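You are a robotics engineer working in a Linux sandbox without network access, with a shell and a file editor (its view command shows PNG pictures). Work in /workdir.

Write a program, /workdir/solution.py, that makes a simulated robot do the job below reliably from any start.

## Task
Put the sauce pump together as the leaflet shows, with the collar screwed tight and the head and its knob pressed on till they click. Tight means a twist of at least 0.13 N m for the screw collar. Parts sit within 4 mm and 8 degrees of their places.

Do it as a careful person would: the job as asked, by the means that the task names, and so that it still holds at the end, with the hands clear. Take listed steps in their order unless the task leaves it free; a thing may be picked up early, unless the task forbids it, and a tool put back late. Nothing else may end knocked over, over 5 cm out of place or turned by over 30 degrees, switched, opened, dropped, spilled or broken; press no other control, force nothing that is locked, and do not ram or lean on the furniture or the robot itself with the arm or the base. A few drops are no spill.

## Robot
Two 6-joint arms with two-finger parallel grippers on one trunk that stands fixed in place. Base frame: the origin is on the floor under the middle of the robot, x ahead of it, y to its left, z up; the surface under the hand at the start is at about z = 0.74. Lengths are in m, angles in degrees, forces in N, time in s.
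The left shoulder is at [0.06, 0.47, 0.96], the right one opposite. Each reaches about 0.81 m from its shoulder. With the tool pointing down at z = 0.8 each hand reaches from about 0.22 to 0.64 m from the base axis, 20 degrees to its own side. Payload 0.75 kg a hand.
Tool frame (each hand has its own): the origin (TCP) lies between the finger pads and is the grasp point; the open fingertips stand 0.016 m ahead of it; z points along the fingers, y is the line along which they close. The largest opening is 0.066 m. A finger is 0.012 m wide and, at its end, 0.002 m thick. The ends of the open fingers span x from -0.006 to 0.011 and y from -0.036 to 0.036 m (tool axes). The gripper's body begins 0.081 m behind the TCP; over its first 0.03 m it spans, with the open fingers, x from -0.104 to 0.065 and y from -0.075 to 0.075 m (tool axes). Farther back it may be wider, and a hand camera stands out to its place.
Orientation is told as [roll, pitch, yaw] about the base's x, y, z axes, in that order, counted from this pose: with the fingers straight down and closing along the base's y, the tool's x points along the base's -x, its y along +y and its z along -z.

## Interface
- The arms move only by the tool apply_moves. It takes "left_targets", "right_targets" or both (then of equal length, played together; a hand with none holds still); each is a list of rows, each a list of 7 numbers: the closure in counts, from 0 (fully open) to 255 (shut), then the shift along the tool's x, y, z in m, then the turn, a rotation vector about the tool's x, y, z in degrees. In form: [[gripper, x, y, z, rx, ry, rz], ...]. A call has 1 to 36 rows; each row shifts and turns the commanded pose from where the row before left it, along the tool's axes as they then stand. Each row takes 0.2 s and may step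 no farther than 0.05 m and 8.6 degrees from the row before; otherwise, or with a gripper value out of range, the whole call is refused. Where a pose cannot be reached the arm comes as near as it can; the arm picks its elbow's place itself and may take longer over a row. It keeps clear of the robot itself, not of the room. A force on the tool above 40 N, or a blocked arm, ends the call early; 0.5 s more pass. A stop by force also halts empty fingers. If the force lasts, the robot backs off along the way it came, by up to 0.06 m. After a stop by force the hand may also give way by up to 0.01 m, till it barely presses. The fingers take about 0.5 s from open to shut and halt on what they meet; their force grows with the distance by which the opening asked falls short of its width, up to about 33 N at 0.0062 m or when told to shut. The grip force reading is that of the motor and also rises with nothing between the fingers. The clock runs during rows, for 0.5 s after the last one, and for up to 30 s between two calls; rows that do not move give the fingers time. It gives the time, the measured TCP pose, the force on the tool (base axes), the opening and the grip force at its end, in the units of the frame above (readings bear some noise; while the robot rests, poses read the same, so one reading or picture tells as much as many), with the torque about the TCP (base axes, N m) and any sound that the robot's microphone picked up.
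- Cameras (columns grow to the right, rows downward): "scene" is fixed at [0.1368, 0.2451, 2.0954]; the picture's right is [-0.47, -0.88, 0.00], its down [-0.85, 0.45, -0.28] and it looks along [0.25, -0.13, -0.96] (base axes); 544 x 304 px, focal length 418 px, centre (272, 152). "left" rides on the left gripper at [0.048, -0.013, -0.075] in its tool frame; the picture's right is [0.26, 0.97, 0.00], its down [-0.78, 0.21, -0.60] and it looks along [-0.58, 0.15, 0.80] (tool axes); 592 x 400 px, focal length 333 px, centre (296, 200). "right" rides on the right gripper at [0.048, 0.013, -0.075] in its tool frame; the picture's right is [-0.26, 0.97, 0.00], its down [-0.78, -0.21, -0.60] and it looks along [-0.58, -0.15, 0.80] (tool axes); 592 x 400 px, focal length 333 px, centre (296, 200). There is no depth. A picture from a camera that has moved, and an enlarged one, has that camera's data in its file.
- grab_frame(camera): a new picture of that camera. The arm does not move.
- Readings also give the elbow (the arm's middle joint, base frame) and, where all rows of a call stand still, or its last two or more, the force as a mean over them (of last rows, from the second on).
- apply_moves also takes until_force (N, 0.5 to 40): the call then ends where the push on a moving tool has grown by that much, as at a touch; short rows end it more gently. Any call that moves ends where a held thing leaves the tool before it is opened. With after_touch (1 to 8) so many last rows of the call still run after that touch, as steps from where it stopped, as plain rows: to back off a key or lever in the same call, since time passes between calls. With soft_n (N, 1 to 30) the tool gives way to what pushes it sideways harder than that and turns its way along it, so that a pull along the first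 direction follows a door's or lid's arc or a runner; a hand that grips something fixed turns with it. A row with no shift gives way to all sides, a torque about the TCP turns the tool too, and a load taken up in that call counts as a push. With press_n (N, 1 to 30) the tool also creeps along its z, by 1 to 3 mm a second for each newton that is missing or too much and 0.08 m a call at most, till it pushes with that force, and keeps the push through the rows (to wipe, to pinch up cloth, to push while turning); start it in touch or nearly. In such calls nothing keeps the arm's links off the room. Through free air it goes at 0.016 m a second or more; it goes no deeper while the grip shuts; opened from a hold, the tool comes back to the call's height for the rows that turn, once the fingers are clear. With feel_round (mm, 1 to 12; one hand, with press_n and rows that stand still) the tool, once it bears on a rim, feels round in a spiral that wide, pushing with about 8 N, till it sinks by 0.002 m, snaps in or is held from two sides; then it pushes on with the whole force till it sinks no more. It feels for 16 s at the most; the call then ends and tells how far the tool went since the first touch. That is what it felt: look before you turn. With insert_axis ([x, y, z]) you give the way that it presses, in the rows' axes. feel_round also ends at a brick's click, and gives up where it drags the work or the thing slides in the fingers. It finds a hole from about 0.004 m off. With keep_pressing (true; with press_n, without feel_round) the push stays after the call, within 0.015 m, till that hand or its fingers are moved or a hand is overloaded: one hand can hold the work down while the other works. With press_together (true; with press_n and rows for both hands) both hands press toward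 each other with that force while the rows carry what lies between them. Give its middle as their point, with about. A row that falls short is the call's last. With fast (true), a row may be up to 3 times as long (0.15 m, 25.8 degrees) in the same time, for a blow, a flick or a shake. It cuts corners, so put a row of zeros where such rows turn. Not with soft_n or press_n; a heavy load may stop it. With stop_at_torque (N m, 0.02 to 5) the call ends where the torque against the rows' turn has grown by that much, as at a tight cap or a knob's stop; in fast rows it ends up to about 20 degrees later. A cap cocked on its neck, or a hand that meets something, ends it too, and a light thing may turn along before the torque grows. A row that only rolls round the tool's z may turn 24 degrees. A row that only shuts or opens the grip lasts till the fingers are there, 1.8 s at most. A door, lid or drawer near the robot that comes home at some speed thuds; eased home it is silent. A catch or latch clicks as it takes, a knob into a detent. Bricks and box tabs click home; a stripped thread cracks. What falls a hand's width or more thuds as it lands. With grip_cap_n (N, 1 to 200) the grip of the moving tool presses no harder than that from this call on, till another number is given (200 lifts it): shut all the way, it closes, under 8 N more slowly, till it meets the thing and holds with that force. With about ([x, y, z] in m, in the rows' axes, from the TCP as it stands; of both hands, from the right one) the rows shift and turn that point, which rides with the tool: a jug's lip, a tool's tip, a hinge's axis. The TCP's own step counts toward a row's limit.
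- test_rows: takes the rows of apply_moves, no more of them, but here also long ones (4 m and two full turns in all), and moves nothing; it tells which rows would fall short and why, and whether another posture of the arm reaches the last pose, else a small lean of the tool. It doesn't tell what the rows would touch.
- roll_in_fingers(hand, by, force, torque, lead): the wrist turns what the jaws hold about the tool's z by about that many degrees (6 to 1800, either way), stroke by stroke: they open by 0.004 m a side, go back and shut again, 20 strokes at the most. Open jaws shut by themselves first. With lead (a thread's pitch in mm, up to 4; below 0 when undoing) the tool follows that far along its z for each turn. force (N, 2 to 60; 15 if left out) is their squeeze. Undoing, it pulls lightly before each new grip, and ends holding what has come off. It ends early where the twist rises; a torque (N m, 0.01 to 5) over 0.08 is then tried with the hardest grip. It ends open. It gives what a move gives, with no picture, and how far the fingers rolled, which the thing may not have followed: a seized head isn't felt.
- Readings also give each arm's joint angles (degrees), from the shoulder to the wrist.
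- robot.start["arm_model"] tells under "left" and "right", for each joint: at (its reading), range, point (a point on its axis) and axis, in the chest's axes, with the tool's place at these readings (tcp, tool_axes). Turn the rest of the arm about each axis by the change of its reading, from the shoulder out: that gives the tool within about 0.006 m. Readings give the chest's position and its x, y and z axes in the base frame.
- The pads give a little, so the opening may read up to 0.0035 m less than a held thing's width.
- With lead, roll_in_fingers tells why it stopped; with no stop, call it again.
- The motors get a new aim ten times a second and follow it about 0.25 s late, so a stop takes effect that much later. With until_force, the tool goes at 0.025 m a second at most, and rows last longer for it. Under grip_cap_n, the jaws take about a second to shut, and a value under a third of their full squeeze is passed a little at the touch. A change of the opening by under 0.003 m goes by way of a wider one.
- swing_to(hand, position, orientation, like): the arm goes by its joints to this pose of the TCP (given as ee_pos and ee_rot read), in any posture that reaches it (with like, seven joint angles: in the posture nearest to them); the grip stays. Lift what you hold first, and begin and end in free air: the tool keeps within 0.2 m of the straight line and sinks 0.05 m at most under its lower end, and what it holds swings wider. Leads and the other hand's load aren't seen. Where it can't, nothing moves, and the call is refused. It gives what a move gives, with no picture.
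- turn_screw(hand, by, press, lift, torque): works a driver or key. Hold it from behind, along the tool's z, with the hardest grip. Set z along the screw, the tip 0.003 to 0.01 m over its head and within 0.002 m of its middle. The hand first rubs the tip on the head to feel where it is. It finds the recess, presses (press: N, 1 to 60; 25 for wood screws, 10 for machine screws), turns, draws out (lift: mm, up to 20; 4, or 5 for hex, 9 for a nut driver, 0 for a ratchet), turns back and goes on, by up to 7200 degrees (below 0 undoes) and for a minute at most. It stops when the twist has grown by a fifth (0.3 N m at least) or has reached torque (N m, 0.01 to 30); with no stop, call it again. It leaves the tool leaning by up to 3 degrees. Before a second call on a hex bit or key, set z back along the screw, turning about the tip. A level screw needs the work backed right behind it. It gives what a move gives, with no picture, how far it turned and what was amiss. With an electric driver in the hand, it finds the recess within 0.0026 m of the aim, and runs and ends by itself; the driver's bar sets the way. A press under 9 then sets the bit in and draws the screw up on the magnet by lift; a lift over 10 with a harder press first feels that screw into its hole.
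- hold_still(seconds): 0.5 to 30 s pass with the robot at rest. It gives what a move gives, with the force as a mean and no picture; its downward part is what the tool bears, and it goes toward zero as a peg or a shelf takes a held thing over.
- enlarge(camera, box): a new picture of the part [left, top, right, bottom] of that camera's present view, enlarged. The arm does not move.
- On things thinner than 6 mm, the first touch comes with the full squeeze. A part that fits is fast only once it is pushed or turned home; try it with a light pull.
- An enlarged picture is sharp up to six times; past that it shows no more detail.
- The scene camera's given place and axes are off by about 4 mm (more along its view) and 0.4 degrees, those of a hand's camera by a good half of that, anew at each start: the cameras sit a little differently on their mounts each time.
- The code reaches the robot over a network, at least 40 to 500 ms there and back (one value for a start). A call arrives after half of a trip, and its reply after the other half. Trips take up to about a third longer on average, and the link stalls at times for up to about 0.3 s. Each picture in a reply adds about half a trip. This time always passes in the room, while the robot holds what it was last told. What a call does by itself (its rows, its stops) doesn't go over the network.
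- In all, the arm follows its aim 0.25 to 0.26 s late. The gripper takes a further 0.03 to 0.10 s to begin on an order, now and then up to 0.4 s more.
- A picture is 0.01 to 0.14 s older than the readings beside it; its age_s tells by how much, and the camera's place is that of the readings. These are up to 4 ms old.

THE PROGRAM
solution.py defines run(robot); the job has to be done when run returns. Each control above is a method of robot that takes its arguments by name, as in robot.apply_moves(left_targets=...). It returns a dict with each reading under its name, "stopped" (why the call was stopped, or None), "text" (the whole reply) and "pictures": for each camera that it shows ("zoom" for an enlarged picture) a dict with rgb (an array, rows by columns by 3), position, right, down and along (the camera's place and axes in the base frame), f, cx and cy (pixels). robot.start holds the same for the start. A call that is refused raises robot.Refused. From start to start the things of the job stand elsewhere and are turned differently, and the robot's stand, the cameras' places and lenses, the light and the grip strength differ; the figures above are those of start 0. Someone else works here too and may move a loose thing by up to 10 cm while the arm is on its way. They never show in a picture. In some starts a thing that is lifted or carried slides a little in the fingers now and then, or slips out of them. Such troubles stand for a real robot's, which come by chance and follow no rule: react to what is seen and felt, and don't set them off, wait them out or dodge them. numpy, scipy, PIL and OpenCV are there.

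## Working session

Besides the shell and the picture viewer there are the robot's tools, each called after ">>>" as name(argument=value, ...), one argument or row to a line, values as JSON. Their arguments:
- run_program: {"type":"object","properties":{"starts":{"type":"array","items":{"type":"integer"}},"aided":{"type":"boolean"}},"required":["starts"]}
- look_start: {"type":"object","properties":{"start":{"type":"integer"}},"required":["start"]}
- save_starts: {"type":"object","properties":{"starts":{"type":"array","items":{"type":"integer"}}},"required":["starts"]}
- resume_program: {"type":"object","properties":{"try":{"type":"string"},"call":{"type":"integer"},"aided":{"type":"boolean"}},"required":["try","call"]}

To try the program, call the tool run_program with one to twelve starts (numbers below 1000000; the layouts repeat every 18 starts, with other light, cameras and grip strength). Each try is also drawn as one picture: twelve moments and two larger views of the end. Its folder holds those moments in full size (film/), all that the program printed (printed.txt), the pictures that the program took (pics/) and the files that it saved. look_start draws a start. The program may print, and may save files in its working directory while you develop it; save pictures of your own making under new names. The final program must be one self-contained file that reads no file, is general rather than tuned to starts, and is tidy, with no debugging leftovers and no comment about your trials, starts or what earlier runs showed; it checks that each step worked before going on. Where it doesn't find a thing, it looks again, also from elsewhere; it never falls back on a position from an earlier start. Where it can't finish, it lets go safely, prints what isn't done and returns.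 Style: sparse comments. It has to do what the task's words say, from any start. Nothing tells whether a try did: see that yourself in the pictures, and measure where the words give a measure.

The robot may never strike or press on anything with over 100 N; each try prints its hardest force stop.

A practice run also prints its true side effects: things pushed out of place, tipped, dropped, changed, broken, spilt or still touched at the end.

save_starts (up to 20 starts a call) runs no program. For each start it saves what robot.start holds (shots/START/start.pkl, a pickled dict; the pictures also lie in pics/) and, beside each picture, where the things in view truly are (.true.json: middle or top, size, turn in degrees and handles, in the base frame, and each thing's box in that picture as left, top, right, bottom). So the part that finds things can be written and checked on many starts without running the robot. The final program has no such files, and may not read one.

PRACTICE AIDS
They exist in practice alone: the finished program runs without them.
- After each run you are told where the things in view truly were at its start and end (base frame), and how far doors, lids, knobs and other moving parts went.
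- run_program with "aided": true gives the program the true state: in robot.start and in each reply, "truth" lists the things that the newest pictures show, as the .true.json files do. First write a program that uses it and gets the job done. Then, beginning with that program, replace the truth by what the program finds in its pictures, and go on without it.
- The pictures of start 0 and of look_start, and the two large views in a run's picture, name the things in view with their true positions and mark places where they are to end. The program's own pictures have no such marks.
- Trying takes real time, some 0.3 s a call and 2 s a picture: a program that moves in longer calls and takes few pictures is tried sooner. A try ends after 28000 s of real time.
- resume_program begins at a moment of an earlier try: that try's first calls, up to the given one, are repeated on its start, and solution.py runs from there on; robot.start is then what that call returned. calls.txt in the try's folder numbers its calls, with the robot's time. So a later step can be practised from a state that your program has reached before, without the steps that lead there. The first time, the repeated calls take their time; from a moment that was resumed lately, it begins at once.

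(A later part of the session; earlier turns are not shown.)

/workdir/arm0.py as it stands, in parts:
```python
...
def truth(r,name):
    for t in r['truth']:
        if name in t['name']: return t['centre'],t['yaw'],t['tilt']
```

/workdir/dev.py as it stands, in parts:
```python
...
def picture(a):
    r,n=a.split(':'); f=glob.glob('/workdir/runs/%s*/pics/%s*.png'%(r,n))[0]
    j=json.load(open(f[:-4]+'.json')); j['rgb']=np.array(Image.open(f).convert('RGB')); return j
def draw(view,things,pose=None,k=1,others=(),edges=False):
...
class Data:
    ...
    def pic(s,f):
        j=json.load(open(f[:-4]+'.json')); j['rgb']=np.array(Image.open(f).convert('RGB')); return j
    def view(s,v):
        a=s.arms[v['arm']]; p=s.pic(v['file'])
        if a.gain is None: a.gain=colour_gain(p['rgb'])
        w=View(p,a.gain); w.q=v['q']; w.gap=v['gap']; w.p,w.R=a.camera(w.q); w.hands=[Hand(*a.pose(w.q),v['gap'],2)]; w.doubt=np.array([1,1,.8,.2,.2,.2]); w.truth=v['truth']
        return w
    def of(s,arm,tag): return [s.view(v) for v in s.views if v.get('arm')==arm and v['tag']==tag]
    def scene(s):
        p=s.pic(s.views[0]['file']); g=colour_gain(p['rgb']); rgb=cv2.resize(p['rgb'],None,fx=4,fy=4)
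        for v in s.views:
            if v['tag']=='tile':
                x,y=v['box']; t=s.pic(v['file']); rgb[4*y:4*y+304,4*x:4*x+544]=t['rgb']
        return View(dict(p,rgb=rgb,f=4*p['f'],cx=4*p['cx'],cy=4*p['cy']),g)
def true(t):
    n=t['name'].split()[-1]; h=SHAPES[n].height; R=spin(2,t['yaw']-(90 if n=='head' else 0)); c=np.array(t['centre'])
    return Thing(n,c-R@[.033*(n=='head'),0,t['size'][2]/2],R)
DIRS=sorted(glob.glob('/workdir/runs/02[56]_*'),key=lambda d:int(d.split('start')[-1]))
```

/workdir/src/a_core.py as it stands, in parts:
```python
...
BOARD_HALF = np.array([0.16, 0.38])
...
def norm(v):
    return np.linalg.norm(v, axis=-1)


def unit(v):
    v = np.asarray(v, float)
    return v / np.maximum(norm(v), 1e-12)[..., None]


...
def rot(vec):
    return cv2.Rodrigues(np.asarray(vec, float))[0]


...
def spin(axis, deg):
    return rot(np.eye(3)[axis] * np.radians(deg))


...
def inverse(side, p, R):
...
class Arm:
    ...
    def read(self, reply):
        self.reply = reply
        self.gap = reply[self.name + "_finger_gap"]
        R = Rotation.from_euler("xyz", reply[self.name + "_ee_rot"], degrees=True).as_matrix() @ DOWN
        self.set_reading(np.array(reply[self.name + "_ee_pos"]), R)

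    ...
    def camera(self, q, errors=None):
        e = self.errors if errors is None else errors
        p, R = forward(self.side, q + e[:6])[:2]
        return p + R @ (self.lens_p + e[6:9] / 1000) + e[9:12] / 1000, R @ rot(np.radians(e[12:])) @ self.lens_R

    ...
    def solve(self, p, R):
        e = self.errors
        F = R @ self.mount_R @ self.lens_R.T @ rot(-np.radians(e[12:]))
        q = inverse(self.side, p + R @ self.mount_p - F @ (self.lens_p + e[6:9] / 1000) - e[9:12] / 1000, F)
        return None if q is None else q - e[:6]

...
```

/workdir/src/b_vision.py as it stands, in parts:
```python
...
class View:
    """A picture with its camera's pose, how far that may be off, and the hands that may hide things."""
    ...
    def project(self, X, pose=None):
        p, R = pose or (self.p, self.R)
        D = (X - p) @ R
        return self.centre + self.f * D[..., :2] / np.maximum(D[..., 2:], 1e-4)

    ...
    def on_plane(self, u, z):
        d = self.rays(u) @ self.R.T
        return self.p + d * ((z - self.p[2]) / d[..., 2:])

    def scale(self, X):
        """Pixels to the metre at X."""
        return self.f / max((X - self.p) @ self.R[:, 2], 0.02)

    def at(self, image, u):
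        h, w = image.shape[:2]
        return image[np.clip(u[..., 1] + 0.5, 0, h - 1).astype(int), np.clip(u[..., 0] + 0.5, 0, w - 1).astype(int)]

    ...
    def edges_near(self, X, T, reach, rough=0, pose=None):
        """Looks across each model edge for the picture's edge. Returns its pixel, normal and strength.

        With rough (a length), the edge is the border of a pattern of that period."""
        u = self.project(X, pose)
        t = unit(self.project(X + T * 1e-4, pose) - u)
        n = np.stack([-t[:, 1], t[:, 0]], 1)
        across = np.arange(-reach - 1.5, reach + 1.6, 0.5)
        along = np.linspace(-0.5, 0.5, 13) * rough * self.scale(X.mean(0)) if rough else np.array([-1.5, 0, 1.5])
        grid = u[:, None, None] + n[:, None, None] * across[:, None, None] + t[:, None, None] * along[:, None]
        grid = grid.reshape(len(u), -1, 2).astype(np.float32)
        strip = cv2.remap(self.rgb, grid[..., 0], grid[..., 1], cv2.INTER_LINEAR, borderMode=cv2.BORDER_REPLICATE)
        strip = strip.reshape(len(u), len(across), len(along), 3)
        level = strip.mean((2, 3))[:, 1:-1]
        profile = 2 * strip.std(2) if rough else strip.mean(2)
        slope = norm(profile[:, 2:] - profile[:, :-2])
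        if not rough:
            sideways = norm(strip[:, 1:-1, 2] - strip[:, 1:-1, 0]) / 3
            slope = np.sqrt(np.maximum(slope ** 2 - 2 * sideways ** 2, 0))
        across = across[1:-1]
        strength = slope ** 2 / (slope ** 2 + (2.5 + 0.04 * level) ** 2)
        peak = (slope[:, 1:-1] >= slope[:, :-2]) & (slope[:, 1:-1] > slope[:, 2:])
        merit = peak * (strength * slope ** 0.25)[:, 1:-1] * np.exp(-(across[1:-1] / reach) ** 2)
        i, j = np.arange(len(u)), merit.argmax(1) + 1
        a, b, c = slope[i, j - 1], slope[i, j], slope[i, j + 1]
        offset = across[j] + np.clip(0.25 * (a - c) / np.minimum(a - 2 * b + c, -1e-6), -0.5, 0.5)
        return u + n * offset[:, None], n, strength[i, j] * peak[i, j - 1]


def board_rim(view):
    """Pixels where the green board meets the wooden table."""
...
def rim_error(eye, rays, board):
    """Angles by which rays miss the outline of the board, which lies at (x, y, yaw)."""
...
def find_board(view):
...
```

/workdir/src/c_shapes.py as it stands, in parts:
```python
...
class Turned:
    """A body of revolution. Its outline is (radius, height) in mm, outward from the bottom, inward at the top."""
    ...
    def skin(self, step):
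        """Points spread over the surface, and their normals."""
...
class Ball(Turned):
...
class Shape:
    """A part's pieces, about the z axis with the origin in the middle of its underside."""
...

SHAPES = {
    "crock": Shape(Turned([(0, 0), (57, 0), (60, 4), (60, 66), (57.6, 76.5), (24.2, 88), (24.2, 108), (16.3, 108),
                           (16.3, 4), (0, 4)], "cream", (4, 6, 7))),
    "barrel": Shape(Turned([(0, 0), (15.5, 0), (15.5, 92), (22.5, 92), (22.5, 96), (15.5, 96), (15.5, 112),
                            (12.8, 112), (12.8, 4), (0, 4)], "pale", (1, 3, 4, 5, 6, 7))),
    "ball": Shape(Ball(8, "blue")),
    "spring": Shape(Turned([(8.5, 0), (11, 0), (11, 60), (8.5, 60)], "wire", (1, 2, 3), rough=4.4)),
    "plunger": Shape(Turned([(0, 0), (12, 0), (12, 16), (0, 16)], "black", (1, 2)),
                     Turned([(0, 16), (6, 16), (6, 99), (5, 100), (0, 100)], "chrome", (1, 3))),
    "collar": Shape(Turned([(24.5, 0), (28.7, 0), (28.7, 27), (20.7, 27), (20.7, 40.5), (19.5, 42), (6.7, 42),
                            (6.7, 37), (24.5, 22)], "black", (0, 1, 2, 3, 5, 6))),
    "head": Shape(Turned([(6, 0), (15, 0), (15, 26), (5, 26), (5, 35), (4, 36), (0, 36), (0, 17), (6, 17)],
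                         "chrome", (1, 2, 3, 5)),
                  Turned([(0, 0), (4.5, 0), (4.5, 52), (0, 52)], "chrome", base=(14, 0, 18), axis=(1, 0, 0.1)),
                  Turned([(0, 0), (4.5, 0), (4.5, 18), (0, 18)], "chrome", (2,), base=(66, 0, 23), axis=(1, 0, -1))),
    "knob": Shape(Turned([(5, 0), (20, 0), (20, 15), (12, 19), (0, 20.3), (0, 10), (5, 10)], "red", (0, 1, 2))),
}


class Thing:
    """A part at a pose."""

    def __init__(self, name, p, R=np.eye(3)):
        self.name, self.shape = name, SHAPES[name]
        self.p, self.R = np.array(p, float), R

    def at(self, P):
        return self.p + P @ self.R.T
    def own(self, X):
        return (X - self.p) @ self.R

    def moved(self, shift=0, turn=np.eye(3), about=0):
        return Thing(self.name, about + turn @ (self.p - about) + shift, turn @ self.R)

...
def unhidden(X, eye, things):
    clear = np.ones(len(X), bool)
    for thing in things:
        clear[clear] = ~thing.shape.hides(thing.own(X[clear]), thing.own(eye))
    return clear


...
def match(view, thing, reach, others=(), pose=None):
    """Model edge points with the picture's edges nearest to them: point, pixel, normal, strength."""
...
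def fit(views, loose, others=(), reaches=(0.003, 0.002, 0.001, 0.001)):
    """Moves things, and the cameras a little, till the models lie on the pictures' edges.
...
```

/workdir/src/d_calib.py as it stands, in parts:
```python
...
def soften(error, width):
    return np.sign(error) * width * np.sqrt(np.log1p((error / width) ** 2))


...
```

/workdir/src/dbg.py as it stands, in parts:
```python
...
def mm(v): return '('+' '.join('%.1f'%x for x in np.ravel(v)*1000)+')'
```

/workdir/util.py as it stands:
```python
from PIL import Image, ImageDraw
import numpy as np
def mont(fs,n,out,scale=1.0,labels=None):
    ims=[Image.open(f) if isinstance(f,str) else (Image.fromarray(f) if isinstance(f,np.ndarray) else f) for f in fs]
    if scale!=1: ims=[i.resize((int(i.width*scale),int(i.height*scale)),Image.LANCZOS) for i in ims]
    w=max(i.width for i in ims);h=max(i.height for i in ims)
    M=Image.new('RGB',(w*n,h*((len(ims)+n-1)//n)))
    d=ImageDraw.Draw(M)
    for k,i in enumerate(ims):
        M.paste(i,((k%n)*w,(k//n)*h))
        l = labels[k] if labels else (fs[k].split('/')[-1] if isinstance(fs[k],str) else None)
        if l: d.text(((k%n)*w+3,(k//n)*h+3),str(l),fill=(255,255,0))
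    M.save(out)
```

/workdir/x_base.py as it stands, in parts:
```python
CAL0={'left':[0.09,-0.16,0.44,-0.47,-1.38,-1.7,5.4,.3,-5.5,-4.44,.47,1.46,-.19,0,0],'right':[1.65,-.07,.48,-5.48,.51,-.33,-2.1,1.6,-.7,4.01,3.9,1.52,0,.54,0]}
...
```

View /workdir/pics/m1.png

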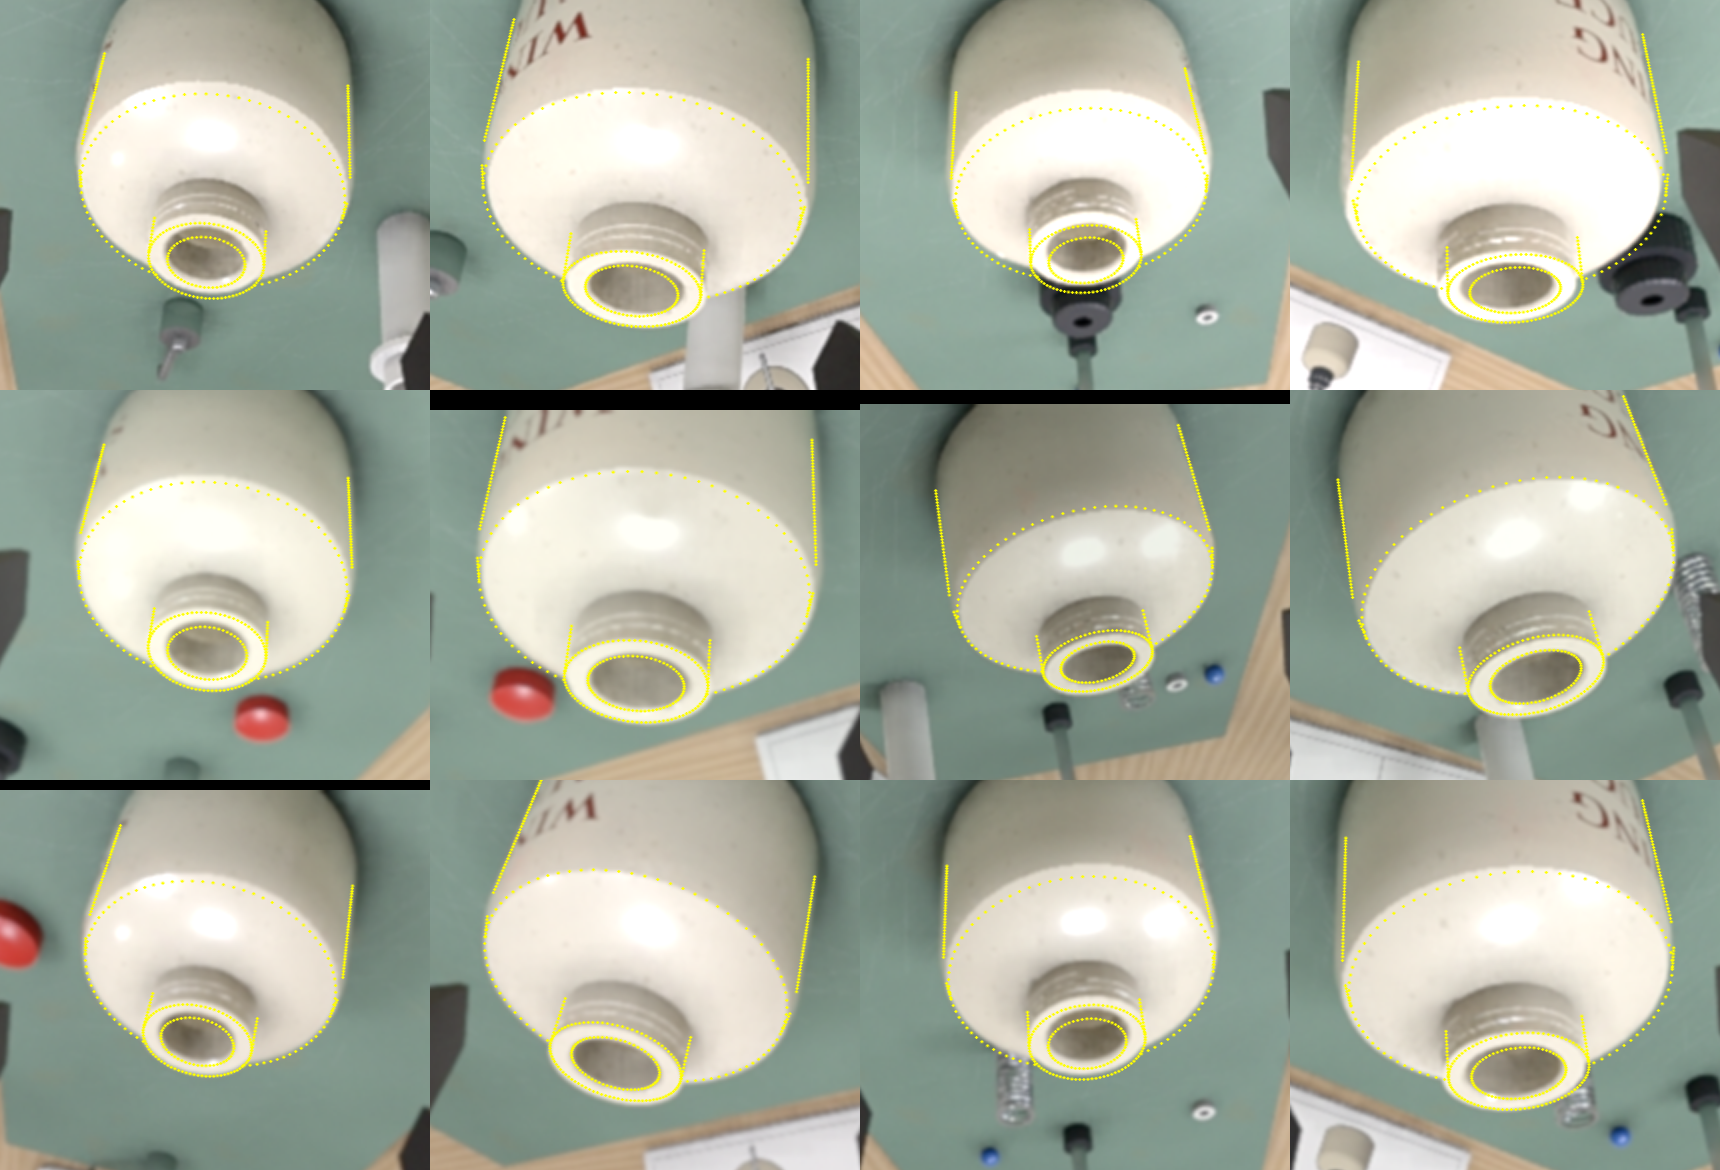

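```bash
cd /workdir && cat > an13.py <<'E'
exec(open('dev.py').read())
CAL=pickle.load(open('cal_rim.pkl','rb'))
def gather(name,dirs):
    out=[]
    for d in dirs:
        D=Data(d)
        for n,a in D.arms.items():
            a.errors=CAL[d,n]; D.of(n,'cal')[:1]
            for v in (D.of(n,'cal')[3:6] if name=='crock' else D.of(n,name)):
                t=v.truth[name]
                if t['tilt']>1: continue
                v.doubt=np.array([3,3,3,.5,.5,.5]); out.append((v,true(t)))
    return out
def measure(name,items,fixed,rounds=4,prior=1.):
    for it in range(rounds):
        S=SHAPES[name]; pieces=[p for p in S.pieces if not p.base.any()]
        O=np.concatenate([p.outline for p in pieces]); n=len(O)
        segs=[]; k=0
        for p in pieces:
            m=len(p.outline); segs+=[(k+i,k+(i+1)%m) for i in range(m)]; k+=m
        segs=np.array(segs); A=np.zeros((2*n,2*n)); b=np.zeros(2*n); shares=[]; fitted=[]
        for v,t in items:
            t=Thing(name,t.p,t.R); d0=v.doubt; v.doubt=np.zeros(6)
            (t,),sh=fit([v],[(t,t.middle,[4,4,4,.5,.5,8*(name=='head')])],reaches=(.005,.003,.002,.001)); v.doubt=d0; shares.append(sh[0]); fitted.append(t)
            f=match(v,t,.0015)
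            if f is None: continue
            X,u,nn,st=f; P=t.own(X); rz=np.c_[norm(P[:,:2]),P[:,2]]
            a,c=O[segs[:,0]],O[segs[:,1]]; w=np.clip(((rz[:,None]-a)*(c-a)).sum(2)/np.maximum(((c-a)**2).sum(1),1e-12),0,1)
            dist=norm(rz[:,None]-(a+w[...,None]*(c-a))); j=dist.argmin(1); i=np.arange(len(X)); w=w[i,j]; on=dist[i,j]<1e-5
            D=(X-v.p)@v.R; pull=np.c_[nn,-(nn*D[:,:2]).sum(1)/D[:,2]]@v.R.T*v.f/D[:,2:]/1000
            e=((v.project(X)-u)*nn).sum(1); rad=unit(P*[1,1,0])@t.R.T
            J=np.zeros((len(X),n,2))
            for col,ww in ((0,1-w),(1,w)):
                J[i,segs[j,col],0]+=on*ww*(pull*rad).sum(1); J[i,segs[j,col],1]+=on*ww*(pull@t.axis)
            J=J.reshape(len(X),-1); K=np.c_[pull*4,np.cross(X-t.middle,pull)*1000*np.radians(.5)]
            W=st/(1+(e/(.5+.0004*v.scale(t.middle)))**2)**2*min(1,30/len(X))/.4**2
            KK=np.linalg.inv((K.T*W)@K+np.eye(6)); JK=(J.T*W)@K
            A+=(J.T*W)@J-JK@KK@JK.T; b+=(J.T*W)@e-JK@KK@((K.T*W)@e)
        pr=np.full((n,2),1/prior**2); pr[O[:,0]==0,0]=1e9; pr[O[:,1]==0,1]=1e9
        for i,c in fixed: pr[i,c]=1e9
        st=-np.linalg.solve(A+np.diag(pr.ravel()),b).reshape(n,2); O=O*1000+st; k=0; new=[]
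        for p in S.pieces:
            if p.base.any(): new.append(p); continue
            m=len(p.outline); new.append(Turned(O[k:k+m],p.colour,p.rings,rough=p.rough*1000)); k+=m
        SHAPES[name]=Shape(*new)
    sd=np.sqrt(np.diag(np.linalg.inv(A+np.diag(pr.ravel())))).reshape(n,2)
    print(name,len(items),'share',np.round(np.percentile(shares,[0,25,50]),2))
    print('  '+' '.join('(%.2f%s, %.2f%s)'%(o[0],'?'*int(s[0]>.3),o[1],'?'*int(s[1]>.3)) for o,s in zip(O,sd)))
    return fitted
def show(items,fitted,size,k=2):
    ims=[]
    for (v,_),t in zip(items,fitted):
        t=Thing(t.name,t.p,t.R); kk=400/(size*v.scale(t.middle)); u=((v.project(t.middle)+.5)*kk).astype(int); im=cv2.copyMakeBorder(draw(v,[t],k=kk),400,400,400,400,0)
        ims.append(im[u[1]+200:u[1]+600,u[0]+200:u[0]+600])
    return ims
def extra(name,tags,p):
    out=[]
    D=Data(DIRS[0])
    for tag,n in tags:
        a=D.arms[n]; a.errors=np.array(CAL0[n]); pic=picture(tag); s=View(D.pic(D.dir+'/pics/000_%s.png'%n),1); 
        v=View(pic,np.array([1.3,1.3,1.25])); R=v.R@a.lens_R.T; q=inverse(a.side,v.p-R@a.lens_p,R); v.p,v.R=a.camera(q); out.append((v,p))
    return out
exec(open('x_base.py').readline())
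if __name__=='__main__':
    ims=[]
    SHAPES['crock']=Shape(Turned([(0,0),(57,0),(59.5,5),(60,25),(60,45),(59.5,62),(57.6,76.5),(24.2,86),(24.2,108),(16.3,108),(16.3,4),(0,4)],'cream',(6,7,8,9)))
    it=gather('crock',DIRS[:8]); ims+=show(it[:2],measure('crock',it,[(8,1),(3,0)]),.15)
    T0=Data(DIRS[0]).truth
    it=gather('barrel',DIRS); ims+=show(it[:2],measure('barrel',it,[(6,1),(4,0)]),.13)
    it=gather('plunger',DIRS); ims+=show(it[:2],measure('plunger',it,[(7,1),(2,0)]),.12)
    it=gather('spring',DIRS); ims+=show(it[:2],measure('spring',it,[(2,1)]),.08)
    it=extra('collar',[('012:124','left'),('012:128','left'),('012:133','left')],true(T0['collar']))+gather('collar',DIRS); ims+=show(it[:4],measure('collar',it,[(5,1)]),.08)
    it=extra('knob',[('012:154','right'),('012:159','right'),('012:164','right')],true(T0['knob']))+gather('knob',DIRS); ims+=show(it[:2],measure('knob',it,[(2,0)]),.06)
    it=extra('head',[('012:139','right'),('012:144','right'),('012:148','right')],true(T0['head']))+gather('head',DIRS); ims+=show(it[:2],measure('head',it,[(5,1),(2,0)]),.15)
    mont(ims,4,'pics/m1.png')
E
python3 an13.py
```

```text
crock 48 share [0.79 0.82 0.84]
  (0.00, 0.00) (57.09?, 0.04?) (59.78, 5.04?) (60.00, 25.20?) (59.94, 45.17?) (60.03, 61.54?) (57.24, 75.96) (23.42, 84.56) (24.15, 108.00) (16.32, 106.83) (16.30?, 4.00?) (0.00, 4.00?)
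barrel 12 share [0.67 0.84 0.86]
  (-0.00?, 0.00?) (15.85, 1.17?) (15.90, 92.00?) (22.47, 91.95) (22.50, 95.94) (15.80, 96.00) (15.76, 112.00) (13.55, 112.18) (12.80?, 4.00?) (0.00, 4.00?)
plunger 15 share [0.86 0.87 0.9 ]
  (0.00?, 0.00?) (12.00, 0.58?) (12.00, 17.53) (0.00?, 16.00?) (0.00, 16.00?) (6.03, 16.00?) (5.98, 99.00?) (5.00, 100.00) (0.00?, 100.00?)
spring 15 share [0.56 0.58 0.64]
  (8.50?, 0.00?) (11.09, 0.91?) (10.88, 60.00) (8.69, 59.83)
collar 17 share [0.69 0.73 0.76]
  (23.24?, -1.24?) (29.08, 0.33) (28.99, 24.57) (21.09, 24.61) (21.08, 40.50?) (19.51, 42.00) (6.87, 41.97) (6.70?, 37.00?) (24.50?, 22.00?)
knob 17 share [0.87 0.91 0.92]
  (5.00?, 0.00?) (20.28, -0.29?) (20.00, 14.79?) (12.58?, 20.18?) (0.00, 20.30?) (0.00, 10.00?) (5.00?, 10.00?)
head 16 share [0.59 0.69 0.72]
  (6.00?, 0.00?) (14.99, -0.06) (15.00, 26.04) (4.93, 26.11) (5.05, 35.00?) (4.00, 36.00) (0.00?, 36.00?) (0.00, 17.00?) (6.00?, 17.00?)
```

View /workdir/pics/m1.png

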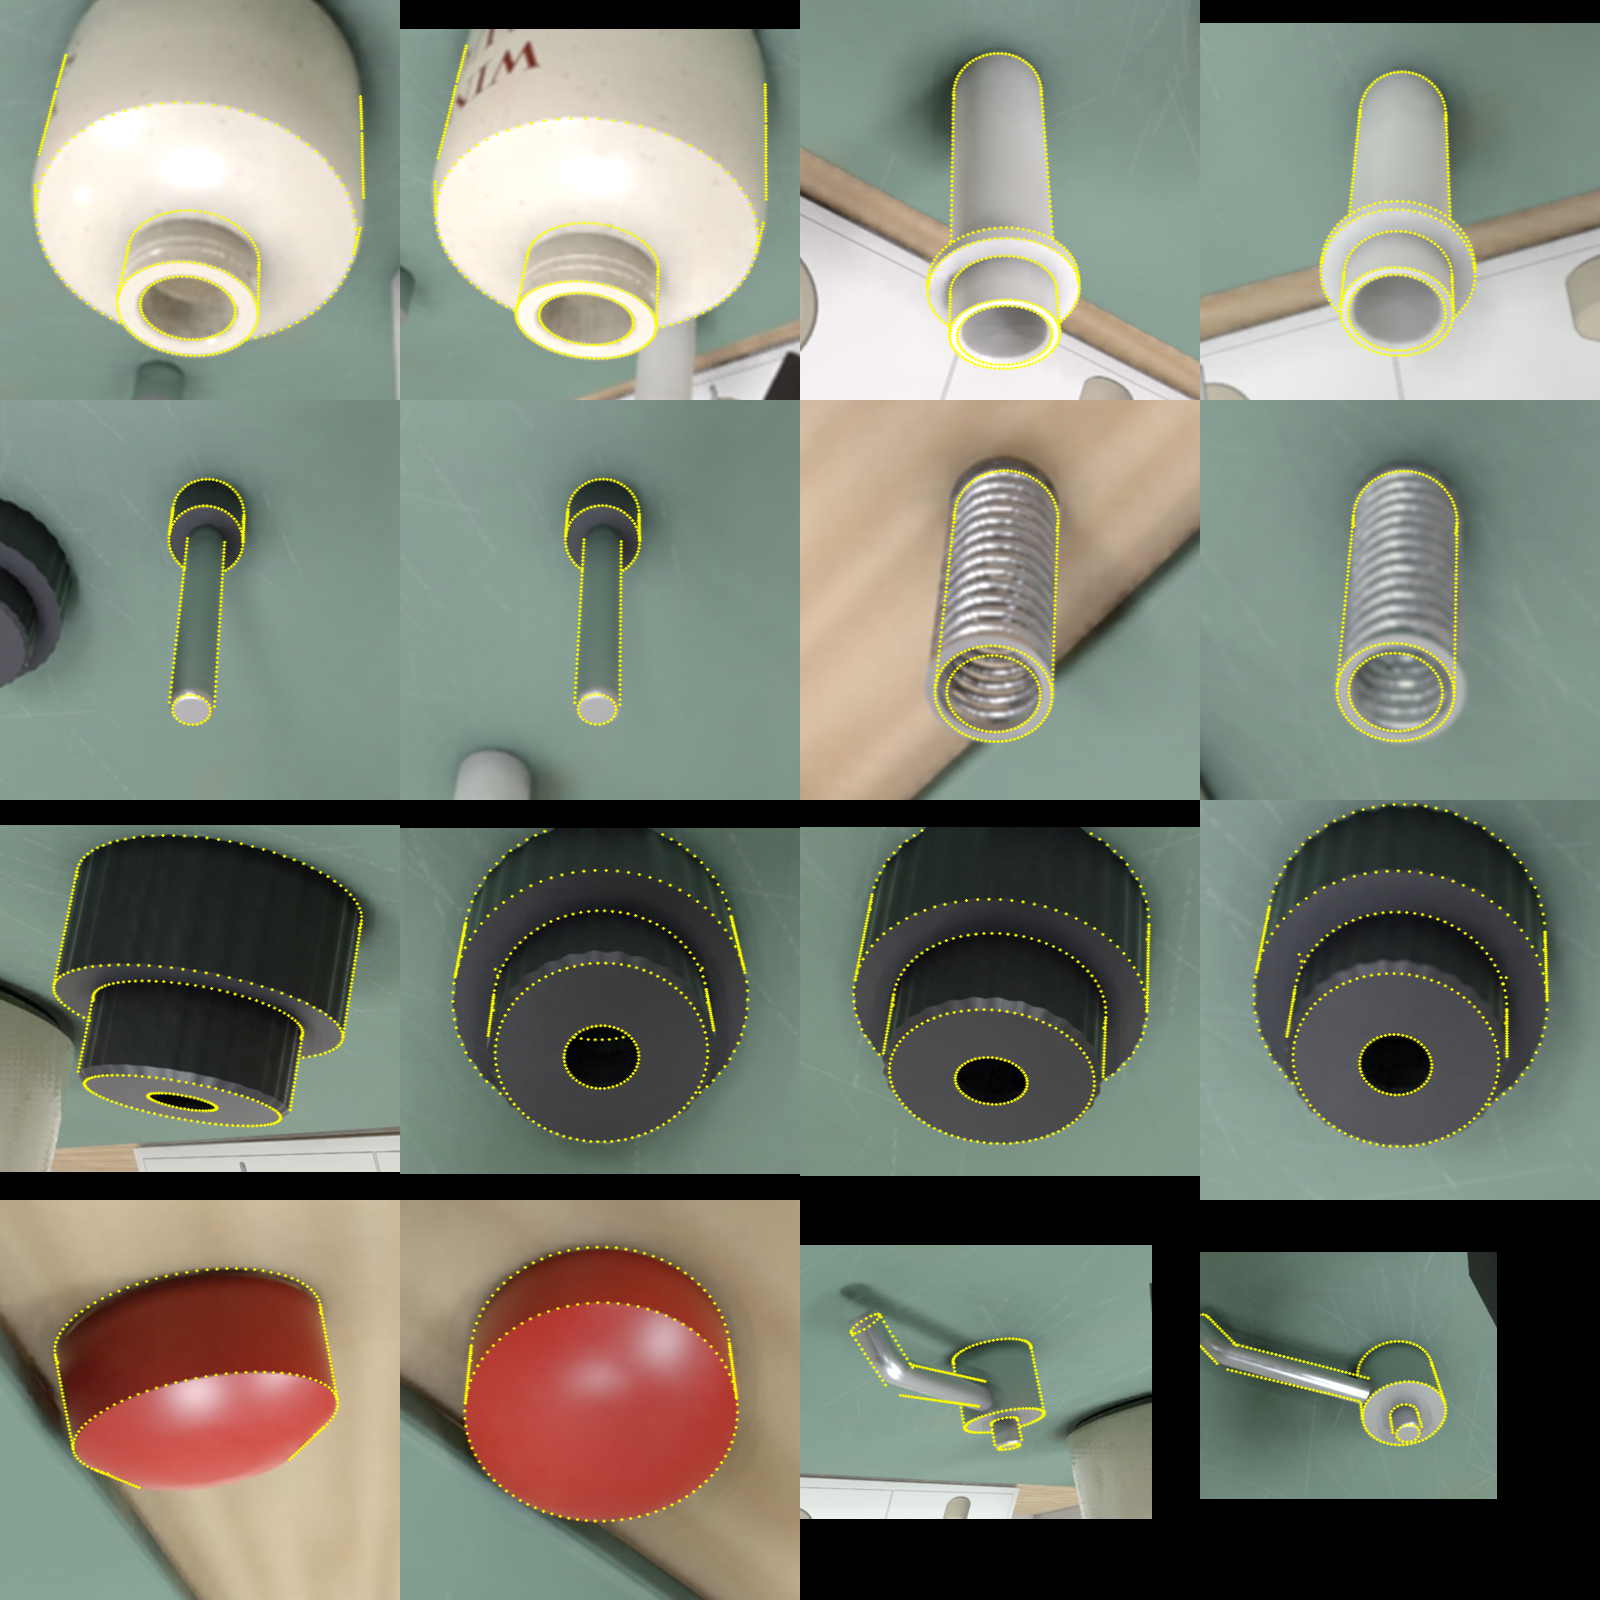

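```bash
cd /workdir && python3 - <<'E'
s=open('src/c_shapes.py').read()
a=s.index('SHAPES = {'); b=s.index('class Thing:')
s=s[:a]+'''SHAPES = {
    "crock": Shape(Turned([(0, 0), (57, 0), (59.8, 5), (60, 62), (57.2, 76), (23.4, 84.6), (24.15, 108), (17.5, 108),
                           (16.3, 106.8), (16.3, 4), (0, 4)], "cream", (4, 5, 6, 8))),
    "barrel": Shape(Turned([(0, 0), (15.8, 0.6), (15.8, 92), (22.5, 92), (22.5, 96), (15.8, 96), (15.8, 112),
                            (13.5, 112), (12.8, 4), (0, 4)], "pale", (1, 3, 4, 5, 6, 7))),
    "ball": Shape(Ball(8, "blue")),
    "spring": Shape(Turned([(8.7, 0), (11, 0), (11, 60), (8.7, 60)], "wire", (0, 1, 2, 3), rough=4.4)),
    "plunger": Shape(Turned([(0, 0), (12, 0.3), (12, 17.6), (0, 17.6)], "black", (1, 2)),
                     Turned([(0, 17), (6, 17), (6, 99), (5, 100), (0, 100)], "chrome", (3,))),
    "collar": Shape(Turned([(24.5, 0), (29, 0), (29, 24.6), (21, 24.6), (21, 40.5), (19.5, 42), (6.9, 42),
                            (6.9, 37), (24.5, 21)], "black", (0, 1, 2, 3, 5, 6))),
    "head": Shape(Turned([(6, 0), (15, 0), (15, 26), (5, 26), (5, 35), (4, 36), (0, 36), (0, 17), (6, 17)],
                         "chrome", (0, 1, 2, 3, 5)),
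                  Turned([(0, 0), (4.5, 0), (4.5, 52), (0, 52)], "chrome", base=(14, 0, 18), axis=(1, 0, 0.1)),
                  Turned([(0, 0), (4.5, 0), (4.5, 18), (0, 18)], "chrome", (2,), base=(66, 0, 23), axis=(1, 0, -1))),
    "knob": Shape(Turned([(5, 0), (20, 0), (20, 14.8), (12, 19.3), (0, 20.3), (0, 10), (5, 10)], "red", (0, 1, 2))),
}


'''+s[b:]
open('src/c_shapes.py','w').write(s)
s=open('src/b_vision.py').read()
s=s.replace("profile = 2 * strip.std(2) if rough else strip.mean(2)","profile = np.concatenate([strip.mean(2), 2 * strip.std(2) * (rough > 0)], 2)")
open('src/b_vision.py','w').write(s)
E
cat > an14.py <<'E'
__name__='x'; exec(open('an13.py').read())
T0=Data(DIRS[0]).truth
it=extra('head',[('012:139','right'),('012:144','right'),('012:148','right')],true(T0['head']))+gather('head',DIRS)
body=SHAPES['head'].pieces[0]
def mk(x):
    a=np.array([14,0,x[0]]); b=np.array([x[1],0,x[2]]); c=np.array([x[3],0,x[4]]); r=x[5]
    return Shape(body,Turned([(0,0),(r,0),(r,norm(b-a)),(0,norm(b-a))],'chrome',base=a,axis=b-a),Turned([(0,0),(r,0),(r,norm(c-b)),(0,norm(c-b))],'chrome',(2,),base=b,axis=c-b))
x=np.array([18,66,23,78.7,10.3,4.5])
def score(x):
    SHAPES['head']=mk(x); s=[]
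    for k,(v,t) in enumerate(it):
        t=Thing('head',t.p,t.R); v.doubt=np.zeros(6)
        (t,),_=fit([v],[(t,t.middle,[2,2,2,.5,.5,3])],reaches=(.001,)); X,u,n,st=match(v,t,.002); e=((v.project(X)-u)*n).sum(1)/v.scale(t.middle)*1000
        s.append((st/(1+(e/.4)**2)).mean()*(3 if k<3 else 1))
    return np.mean(s)
for k,(v,t) in enumerate(it):
    v.doubt=np.zeros(6); it[k]=(v,fit([v],[(t,t.middle,[4,4,4,.5,.5,8])],reaches=(.005,.003,.002,.001))[0][0])
best=score(x)
for step in (1,.6,.3):
    for i in range(6):
        for sg in (1,-1):
            while True:
                y=x.copy(); y[i]+=sg*step*(.4 if i==5 else 1); s=score(y)
                if s<=best: break
                best,x=s,y
print(x,best)
E
python3 an14.py
cat > an15.py <<'E'
exec(open('dev.py').read())
rows={}
for d in DIRS:
    D=Data(d); v=D.scene(); b=find_board(v); off=np.append(b[:2]-D.board[:2],0)
    for n in SHAPES:
        if n not in D.truth or D.truth[n]['tilt']>1: continue
        t=true(D.truth[n]); t=t.moved(off,spin(2,b[2]),np.append(D.board[:2],0))
        (t,),sh=fit([v],[(t,t.middle,[4,4,.1,.1,.1,5])],reaches=(.005,.003,.002,.001))
        for pc in t.shape.pieces:
            P,N=pc.skin(.002); X=t.at(P); N=N@t.R.T; e=unit(v.p-X); ok=((N*e).sum(1)>.3)&unhidden(X+N*.0006,v.p,[t])
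            up=(2*(N*e).sum(1)*N[:,2]-e[:,2])>.2
            for nm,k in (('up',ok&up),('side',ok&~up)): rows.setdefault((n,pc.colour,nm),[]).append(v.at(v.rgb,v.project(X[k])))
    g=np.random.rand(3000,2)
    rows.setdefault(('board','',''),[]).append(v.at(v.rgb,v.project(np.c_[b[:2]+(g-.5)*[.3,.74],.75+0*g[:,0]])))
    rows.setdefault(('wood','',''),[]).append(v.at(v.rgb,v.project(np.c_[b[:2]+[-.21,0]+(g-.5)*[.08,.6],.74+0*g[:,0]])))
for k,c in rows.items():
    c=np.concatenate(c); 
    if len(c)<5: continue
    s=c.sum(1)+30; f=lambda x:np.percentile(x,[5,25,50,75,95]).round().astype(int)
    print('%-28s'%' '.join(k),'lum',f(c.mean(1)),'g-r',f(300*(c[:,1]-c[:,0])/s),'b-g',f(300*(c[:,2]-c[:,1])/s))
E
python3 an15.py
```

```text
[20.3  69.8  21.   76.6  10.3   4.22] 1.0402232263339255Traceback (most recent call last):
  File "/workdir/an15.py", line 4, in <module>
    D=Data(d); v=D.scene(); b=find_board(v); off=np.append(b[:2]-D.board[:2],0)
                                                           ~^^^^
TypeError: 'NoneType' object is not subscriptable
```

```bash
cd /workdir && python3 - <<'E'
s=open('src/c_shapes.py').read()
s=s.replace('''Turned([(0, 0), (4.5, 0), (4.5, 52), (0, 52)], "chrome", base=(14, 0, 18), axis=(1, 0, 0.1)),
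                  Turned([(0, 0), (4.5, 0), (4.5, 18), (0, 18)], "chrome", (2,), base=(66, 0, 23), axis=(1, 0, -1))),''',
'''Turned([(0, 0), (4.2, 0), (4.2, 55), (0, 55)], "chrome", base=(14, 0, 20.4), axis=(1, 0, 0)),
                  Turned([(0, 0), (4.2, 0), (4.2, 13), (0, 13)], "chrome", (2,), base=(69.5, 0, 21), axis=(2, 0, -3))),''')
open('src/c_shapes.py','w').write(s)
s=open('src/d_calib.py').read()
s+='''

def true_up(view, board):
    """Corrects the fixed camera's pose so that it shows the board where the board is taken to be."""
    rays, x = view.rays(board_rim(view)), np.zeros(6)

    def pose(x):
        return view.p + x[:3] * 0.006, rot(np.radians(x[3:] * 0.5)) @ view.R

    for width in (6, 2, 1):
        x = least_squares(lambda x: np.r_[soften(view.f * rim_error(pose(x)[0], rays @ pose(x)[1].T, board), width), x],
                          x, method="lm").x
    view.p, view.R = pose(x)
'''
open('src/d_calib.py','w').write(s)
s=open('an15.py').read()
s=s.replace("b=find_board(v); off=np.append(b[:2]-D.board[:2],0)","b=D.board; true_up(v,b); r=board_rim(v); print(d[-7:],len(r),np.percentile(abs(v.f*rim_error(v.p,v.rays(r)@v.R.T,b)),[50,90]).round(2),end=' ')")
s=s.replace("; t=t.moved(off,spin(2,b[2]),np.append(D.board[:2],0))","; t0=t")
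s=s.replace("        for pc in","        print(n[:3],mm(t.p[:2]-t0.p[:2]),'%.2f'%sh[0],end=' ')\n        for pc in")
s=s.replace("    g=np.random","    print();g=np.random")
open('an15.py','w').write(s)
E
python3 an15.py
```

```text
_start0 144 [0.17 0.42] cro (-0.6 -0.8) 0.91 bar (0.1 -1.2) 0.85 bal (0.1 0.4) 0.93 spr (-0.6 -0.1) 0.74 plu (0.4 -0.0) 0.82 col (-0.3 -0.2) 0.92 hea (-0.2 -1.0) 0.84 kno (-0.1 -1.2) 0.90 
_start1 145 [0.12 0.28] cro (-0.2 -0.8) 0.90 bar (0.5 -0.4) 0.88 bal (-0.4 -0.1) 0.91 spr (0.5 -0.3) 0.68 plu (0.6 -0.2) 0.80 col (-0.3 -1.1) 0.82 hea (0.3 -1.5) 0.77 kno (0.7 -1.7) 0.85 
_start2 148 [0.17 0.58] cro (-1.4 0.3) 0.91 bal (0.0 0.9) 0.79 spr (-1.1 0.4) 0.76 plu (0.0 1.6) 0.85 col (-1.8 0.3) 0.90 hea (0.0 -0.9) 0.84 kno (-0.9 0.1) 0.84 
_start3 145 [0.08 0.23] cro (0.1 0.9) 0.92 bar (0.5 2.0) 0.83 bal (0.2 1.0) 0.84 spr (0.3 0.4) 0.76 plu (0.5 1.7) 0.86 col (-0.3 0.3) 0.81 hea (0.2 0.5) 0.75 kno (0.3 -0.1) 0.88 
_start4 144 [0.08 0.24] cro (-0.4 1.0) 0.92 bar (-0.4 2.2) 0.86 bal (-1.4 1.2) 0.77 spr (-0.3 1.8) 0.78 plu (0.3 2.9) 0.87 col (-1.2 0.4) 0.93 hea (-1.6 0.3) 0.84 kno (-0.7 -0.6) 0.92 
_start5 145 [0.08 0.28] cro (-0.1 -1.1) 0.90 bar (-0.5 -0.0) 0.85 bal (-0.3 -0.2) 0.93 spr (-0.9 -0.2) 0.68 plu (0.6 -0.1) 0.73 col (-0.5 -0.9) 0.88 hea (0.1 -1.2) 0.65 kno (0.1 -2.2) 0.86 
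_start6 149 [0.14 0.31] cro (-0.6 -0.4) 0.92 bar (-1.0 0.3) 0.84 bal (-0.5 -0.0) 0.95 spr (-0.3 -0.6) 0.79 plu (0.4 0.4) 0.81 col (-0.6 -1.0) 0.83 kno (0.4 -1.0) 0.89 
_start7 147 [0.1  0.26] cro (0.0 -0.6) 0.90 bar (0.4 -0.0) 0.89 bal (-0.2 -0.4) 0.94 spr (0.2 0.1) 0.85 plu (0.7 0.2) 0.76 col (-0.1 -1.2) 0.83 hea (-0.2 -1.3) 0.88 
_start8 147 [0.16 0.39] cro (-0.4 -0.2) 0.89 bar (-0.9 -0.5) 0.84 bal (-0.0 0.6) 0.91 spr (-0.3 -1.0) 0.74 plu (0.5 0.8) 0.77 col (-0.7 -0.1) 0.90 hea (-0.4 -1.3) 0.78 kno (0.8 -0.7) 0.90 
_start9 146 [0.13 0.37] cro (-0.5 1.7) 0.82 bal (0.4 1.6) 0.76 spr (-0.8 0.7) 0.75 plu (-0.3 2.3) 0.89 col (0.6 0.9) 0.79 hea (0.3 0.2) 0.81 kno (0.7 0.1) 0.88 
start10 148 [0.15 0.41] cro (-0.5 1.5) 0.88 bal (-1.0 0.9) 0.66 spr (-0.3 1.5) 0.65 plu (-0.2 2.0) 0.89 col (-0.6 0.8) 0.89 hea (-0.6 0.3) 0.86 kno (-0.5 1.6) 0.82 
start11 148 [0.14 0.33] cro (-0.7 0.6) 0.92 bar (-0.1 1.7) 0.88 bal (-0.5 0.9) 0.77 spr (-0.6 0.4) 0.77 plu (-0.0 1.7) 0.89 col (-0.2 -0.3) 0.90 hea (-0.5 -0.7) 0.90 kno (-0.5 0.9) 0.90 
start12 147 [0.15 0.45] cro (-0.9 1.7) 0.85 bar (-1.8 1.5) 0.83 bal (-1.3 1.2) 0.96 spr (-0.8 1.1) 0.72 plu (-0.4 2.3) 0.86 col (-0.1 0.6) 0.81 hea (-0.9 0.4) 0.85 kno (0.8 1.6) 0.88 
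start13 146 [0.11 0.28] cro (-0.5 -0.7) 0.88 bar (-1.0 0.3) 0.85 bal (-0.5 0.6) 0.91 spr (-0.5 0.3) 0.75 plu (0.4 0.8) 0.83 col (-0.6 0.1) 0.90 hea (-0.6 -1.4) 0.73 kno (0.6 -1.5) 0.91 
start15 145 [0.1  0.25] cro (0.0 -0.6) 0.91 bar (-0.6 -0.1) 0.93 bal (-0.0 0.0) 0.94 spr (-0.5 0.4) 0.83 plu (0.7 0.6) 0.75 col (0.3 -1.3) 0.83 kno (0.3 -2.0) 0.90 
crock cream up               lum [184 199 210 223 242] g-r [-5 -4 -3 -2  0] b-g [-10  -9  -8  -7  -5]
crock cream side             lum [ 75 104 132 159 184] g-r [-11  -6  -3  -2   2] b-g [-24 -16 -12 -10  -9]
barrel pale up               lum [144 195 211 233 254] g-r [-2  0  1  2  3] b-g [-2  0  1  2  3]
barrel pale side             lum [ 78 100 126 149 179] g-r [-4  0  1  3  5] b-g [-8 -4 -3 -2  0]
ball blue up                 lum [ 91  98 105 117 154] g-r [23 36 42 45 46] b-g [50 71 79 82 86]
ball blue side               lum [ 55  73  82  91 102] g-r [26 35 40 44 47] b-g [39 60 73 81 88]
spring wire up               lum [109 142 174 236 278] g-r [-6  0  2  3  6] b-g [-4  0  2  3  5]
spring wire side             lum [ 48  88 115 146 193] g-r [-4  0  2  3  5] b-g [-3  2  4  5  7]
plunger black up             lum [30 39 45 56 68] g-r [ 1  3  5  9 18] b-g [-6  3  6  8  9]
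plunger black side           lum [ 8 13 17 23 43] g-r [ 7 15 20 24 31] b-g [-15 -10  -7  -3   4]
plunger chrome up            lum [123 143 163 197 222] g-r [-1  1  2  3  5] b-g [-3  0  1  2  4]
plunger chrome side          lum [ 34  60  68  71 104] g-r [ 9 22 25 26 29] b-g [-16 -14 -13 -11  -3]
collar black up              lum [ 34  47  62  80 101] g-r [0 2 3 4 8] b-g [ 1  6  7  8 10]
collar black side            lum [ 8 14 19 31 57] g-r [-4  3 11 19 26] b-g [-14  -8  -3   4   9]
head chrome up               lum [ 91 113 156 192 280] g-r [-1  0  2  3  5] b-g [-3  1  3  4  6]
head chrome side             lum [ 40  54  74  96 120] g-r [-16   2   8  27  30] b-g [-19 -14  -9  -4   4]
knob red up                  lum [ 70  78  85  96 138] g-r [-160 -147 -133 -104  -53] b-g [-9 -8 -6 -3  3]
knob red side                lum [23 37 46 73 87] g-r [-161 -146 -129  -94  -30] b-g [-13 -11  -9  -8  -5]
board                        lum [ 88 103 108 113 184] g-r [-2 19 20 21 23] b-g [-12 -11 -10  -9  -7]
wood                         lum [127 144 153 160 170] g-r [-19 -17 -15 -14 -11] b-g [-22 -19 -18 -16 -14]
```

```bash
cd /workdir && cat > an16.py <<'E'
exec(open('dev.py').read())
rows={}
for d in DIRS:
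    D=Data(d); v=D.scene(); b=D.board; true_up(v,b); r=board_rim(v); rays=v.rays(r)
    T=[true(t) for n,t in D.truth.items() if n in SHAPES and t['tilt']<1 and n!='spring']
    M=[]
    for t in T:
        (t2,),sh=fit([v],[(t,t.middle,[4,4,.1,.1,.1,.1])],reaches=(.005,.003,.002,.001)); X,u,n,st=match(v,t2,.001); M.append((X-t2.p+t.p,u,n,st*min(1,30/len(X))**.5))
    X,u,n,st=map(np.concatenate,zip(*M))
    pose=lambda x:(v.p+x[:3]*.006,rot(np.radians(x[3:6]*.5))@v.R)
    x=least_squares(lambda x:np.r_[soften(((v.project(X,pose(x))-u)*n).sum(1),.6)*st/.4,x],np.zeros(6)).x
    v.p,v.R=pose(x)
    for ax in (0,1):
        for sg in (-1,1):
            vis=sg*(v.p[ax]-b[ax])>BOARD_HALF[ax]; P=v.on_plane(r,.74 if vis else .75)[:,:2]-b[:2]; e=sg*P[:,ax]-BOARD_HALF[ax]; k=abs(e)<.004
            if k.sum()>5: rows.setdefault((ax,sg,bool(vis)),[]).append(np.median(e[k]))
for k in sorted(rows): print(k,mm(rows[k]),mm([np.median(rows[k])]))
E
python3 an16.py
```

```text
(0, -1, True) (-0.6 -0.1 -1.1 -0.2 -1.3 -0.2 -0.7 -0.2 -0.6 -1.1 -0.9 -0.8 -0.9 -0.8 -0.3) (-0.7)
(0, 1, False) (-1.2 -1.5 -1.5 -0.8 -1.4 -1.6 -1.1 -1.3 -1.4 -1.3 -0.9 -0.9 -1.5 -1.8 -1.4) (-1.4)
(1, -1, False) (-1.2 -1.7 -0.8 -0.0 -0.7 -1.9 -0.9 -1.8 -1.4 -0.0 -0.7 0.0 -1.6) (-0.9)
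(1, -1, True) (-0.6) (-0.6)
(1, 1, False) (-0.3 -0.2 -0.9 -1.8 -0.5 -0.6 -0.6 -0.9 -1.9 -1.4 -1.5 -2.2 -1.2 -0.9) (-0.9)
```

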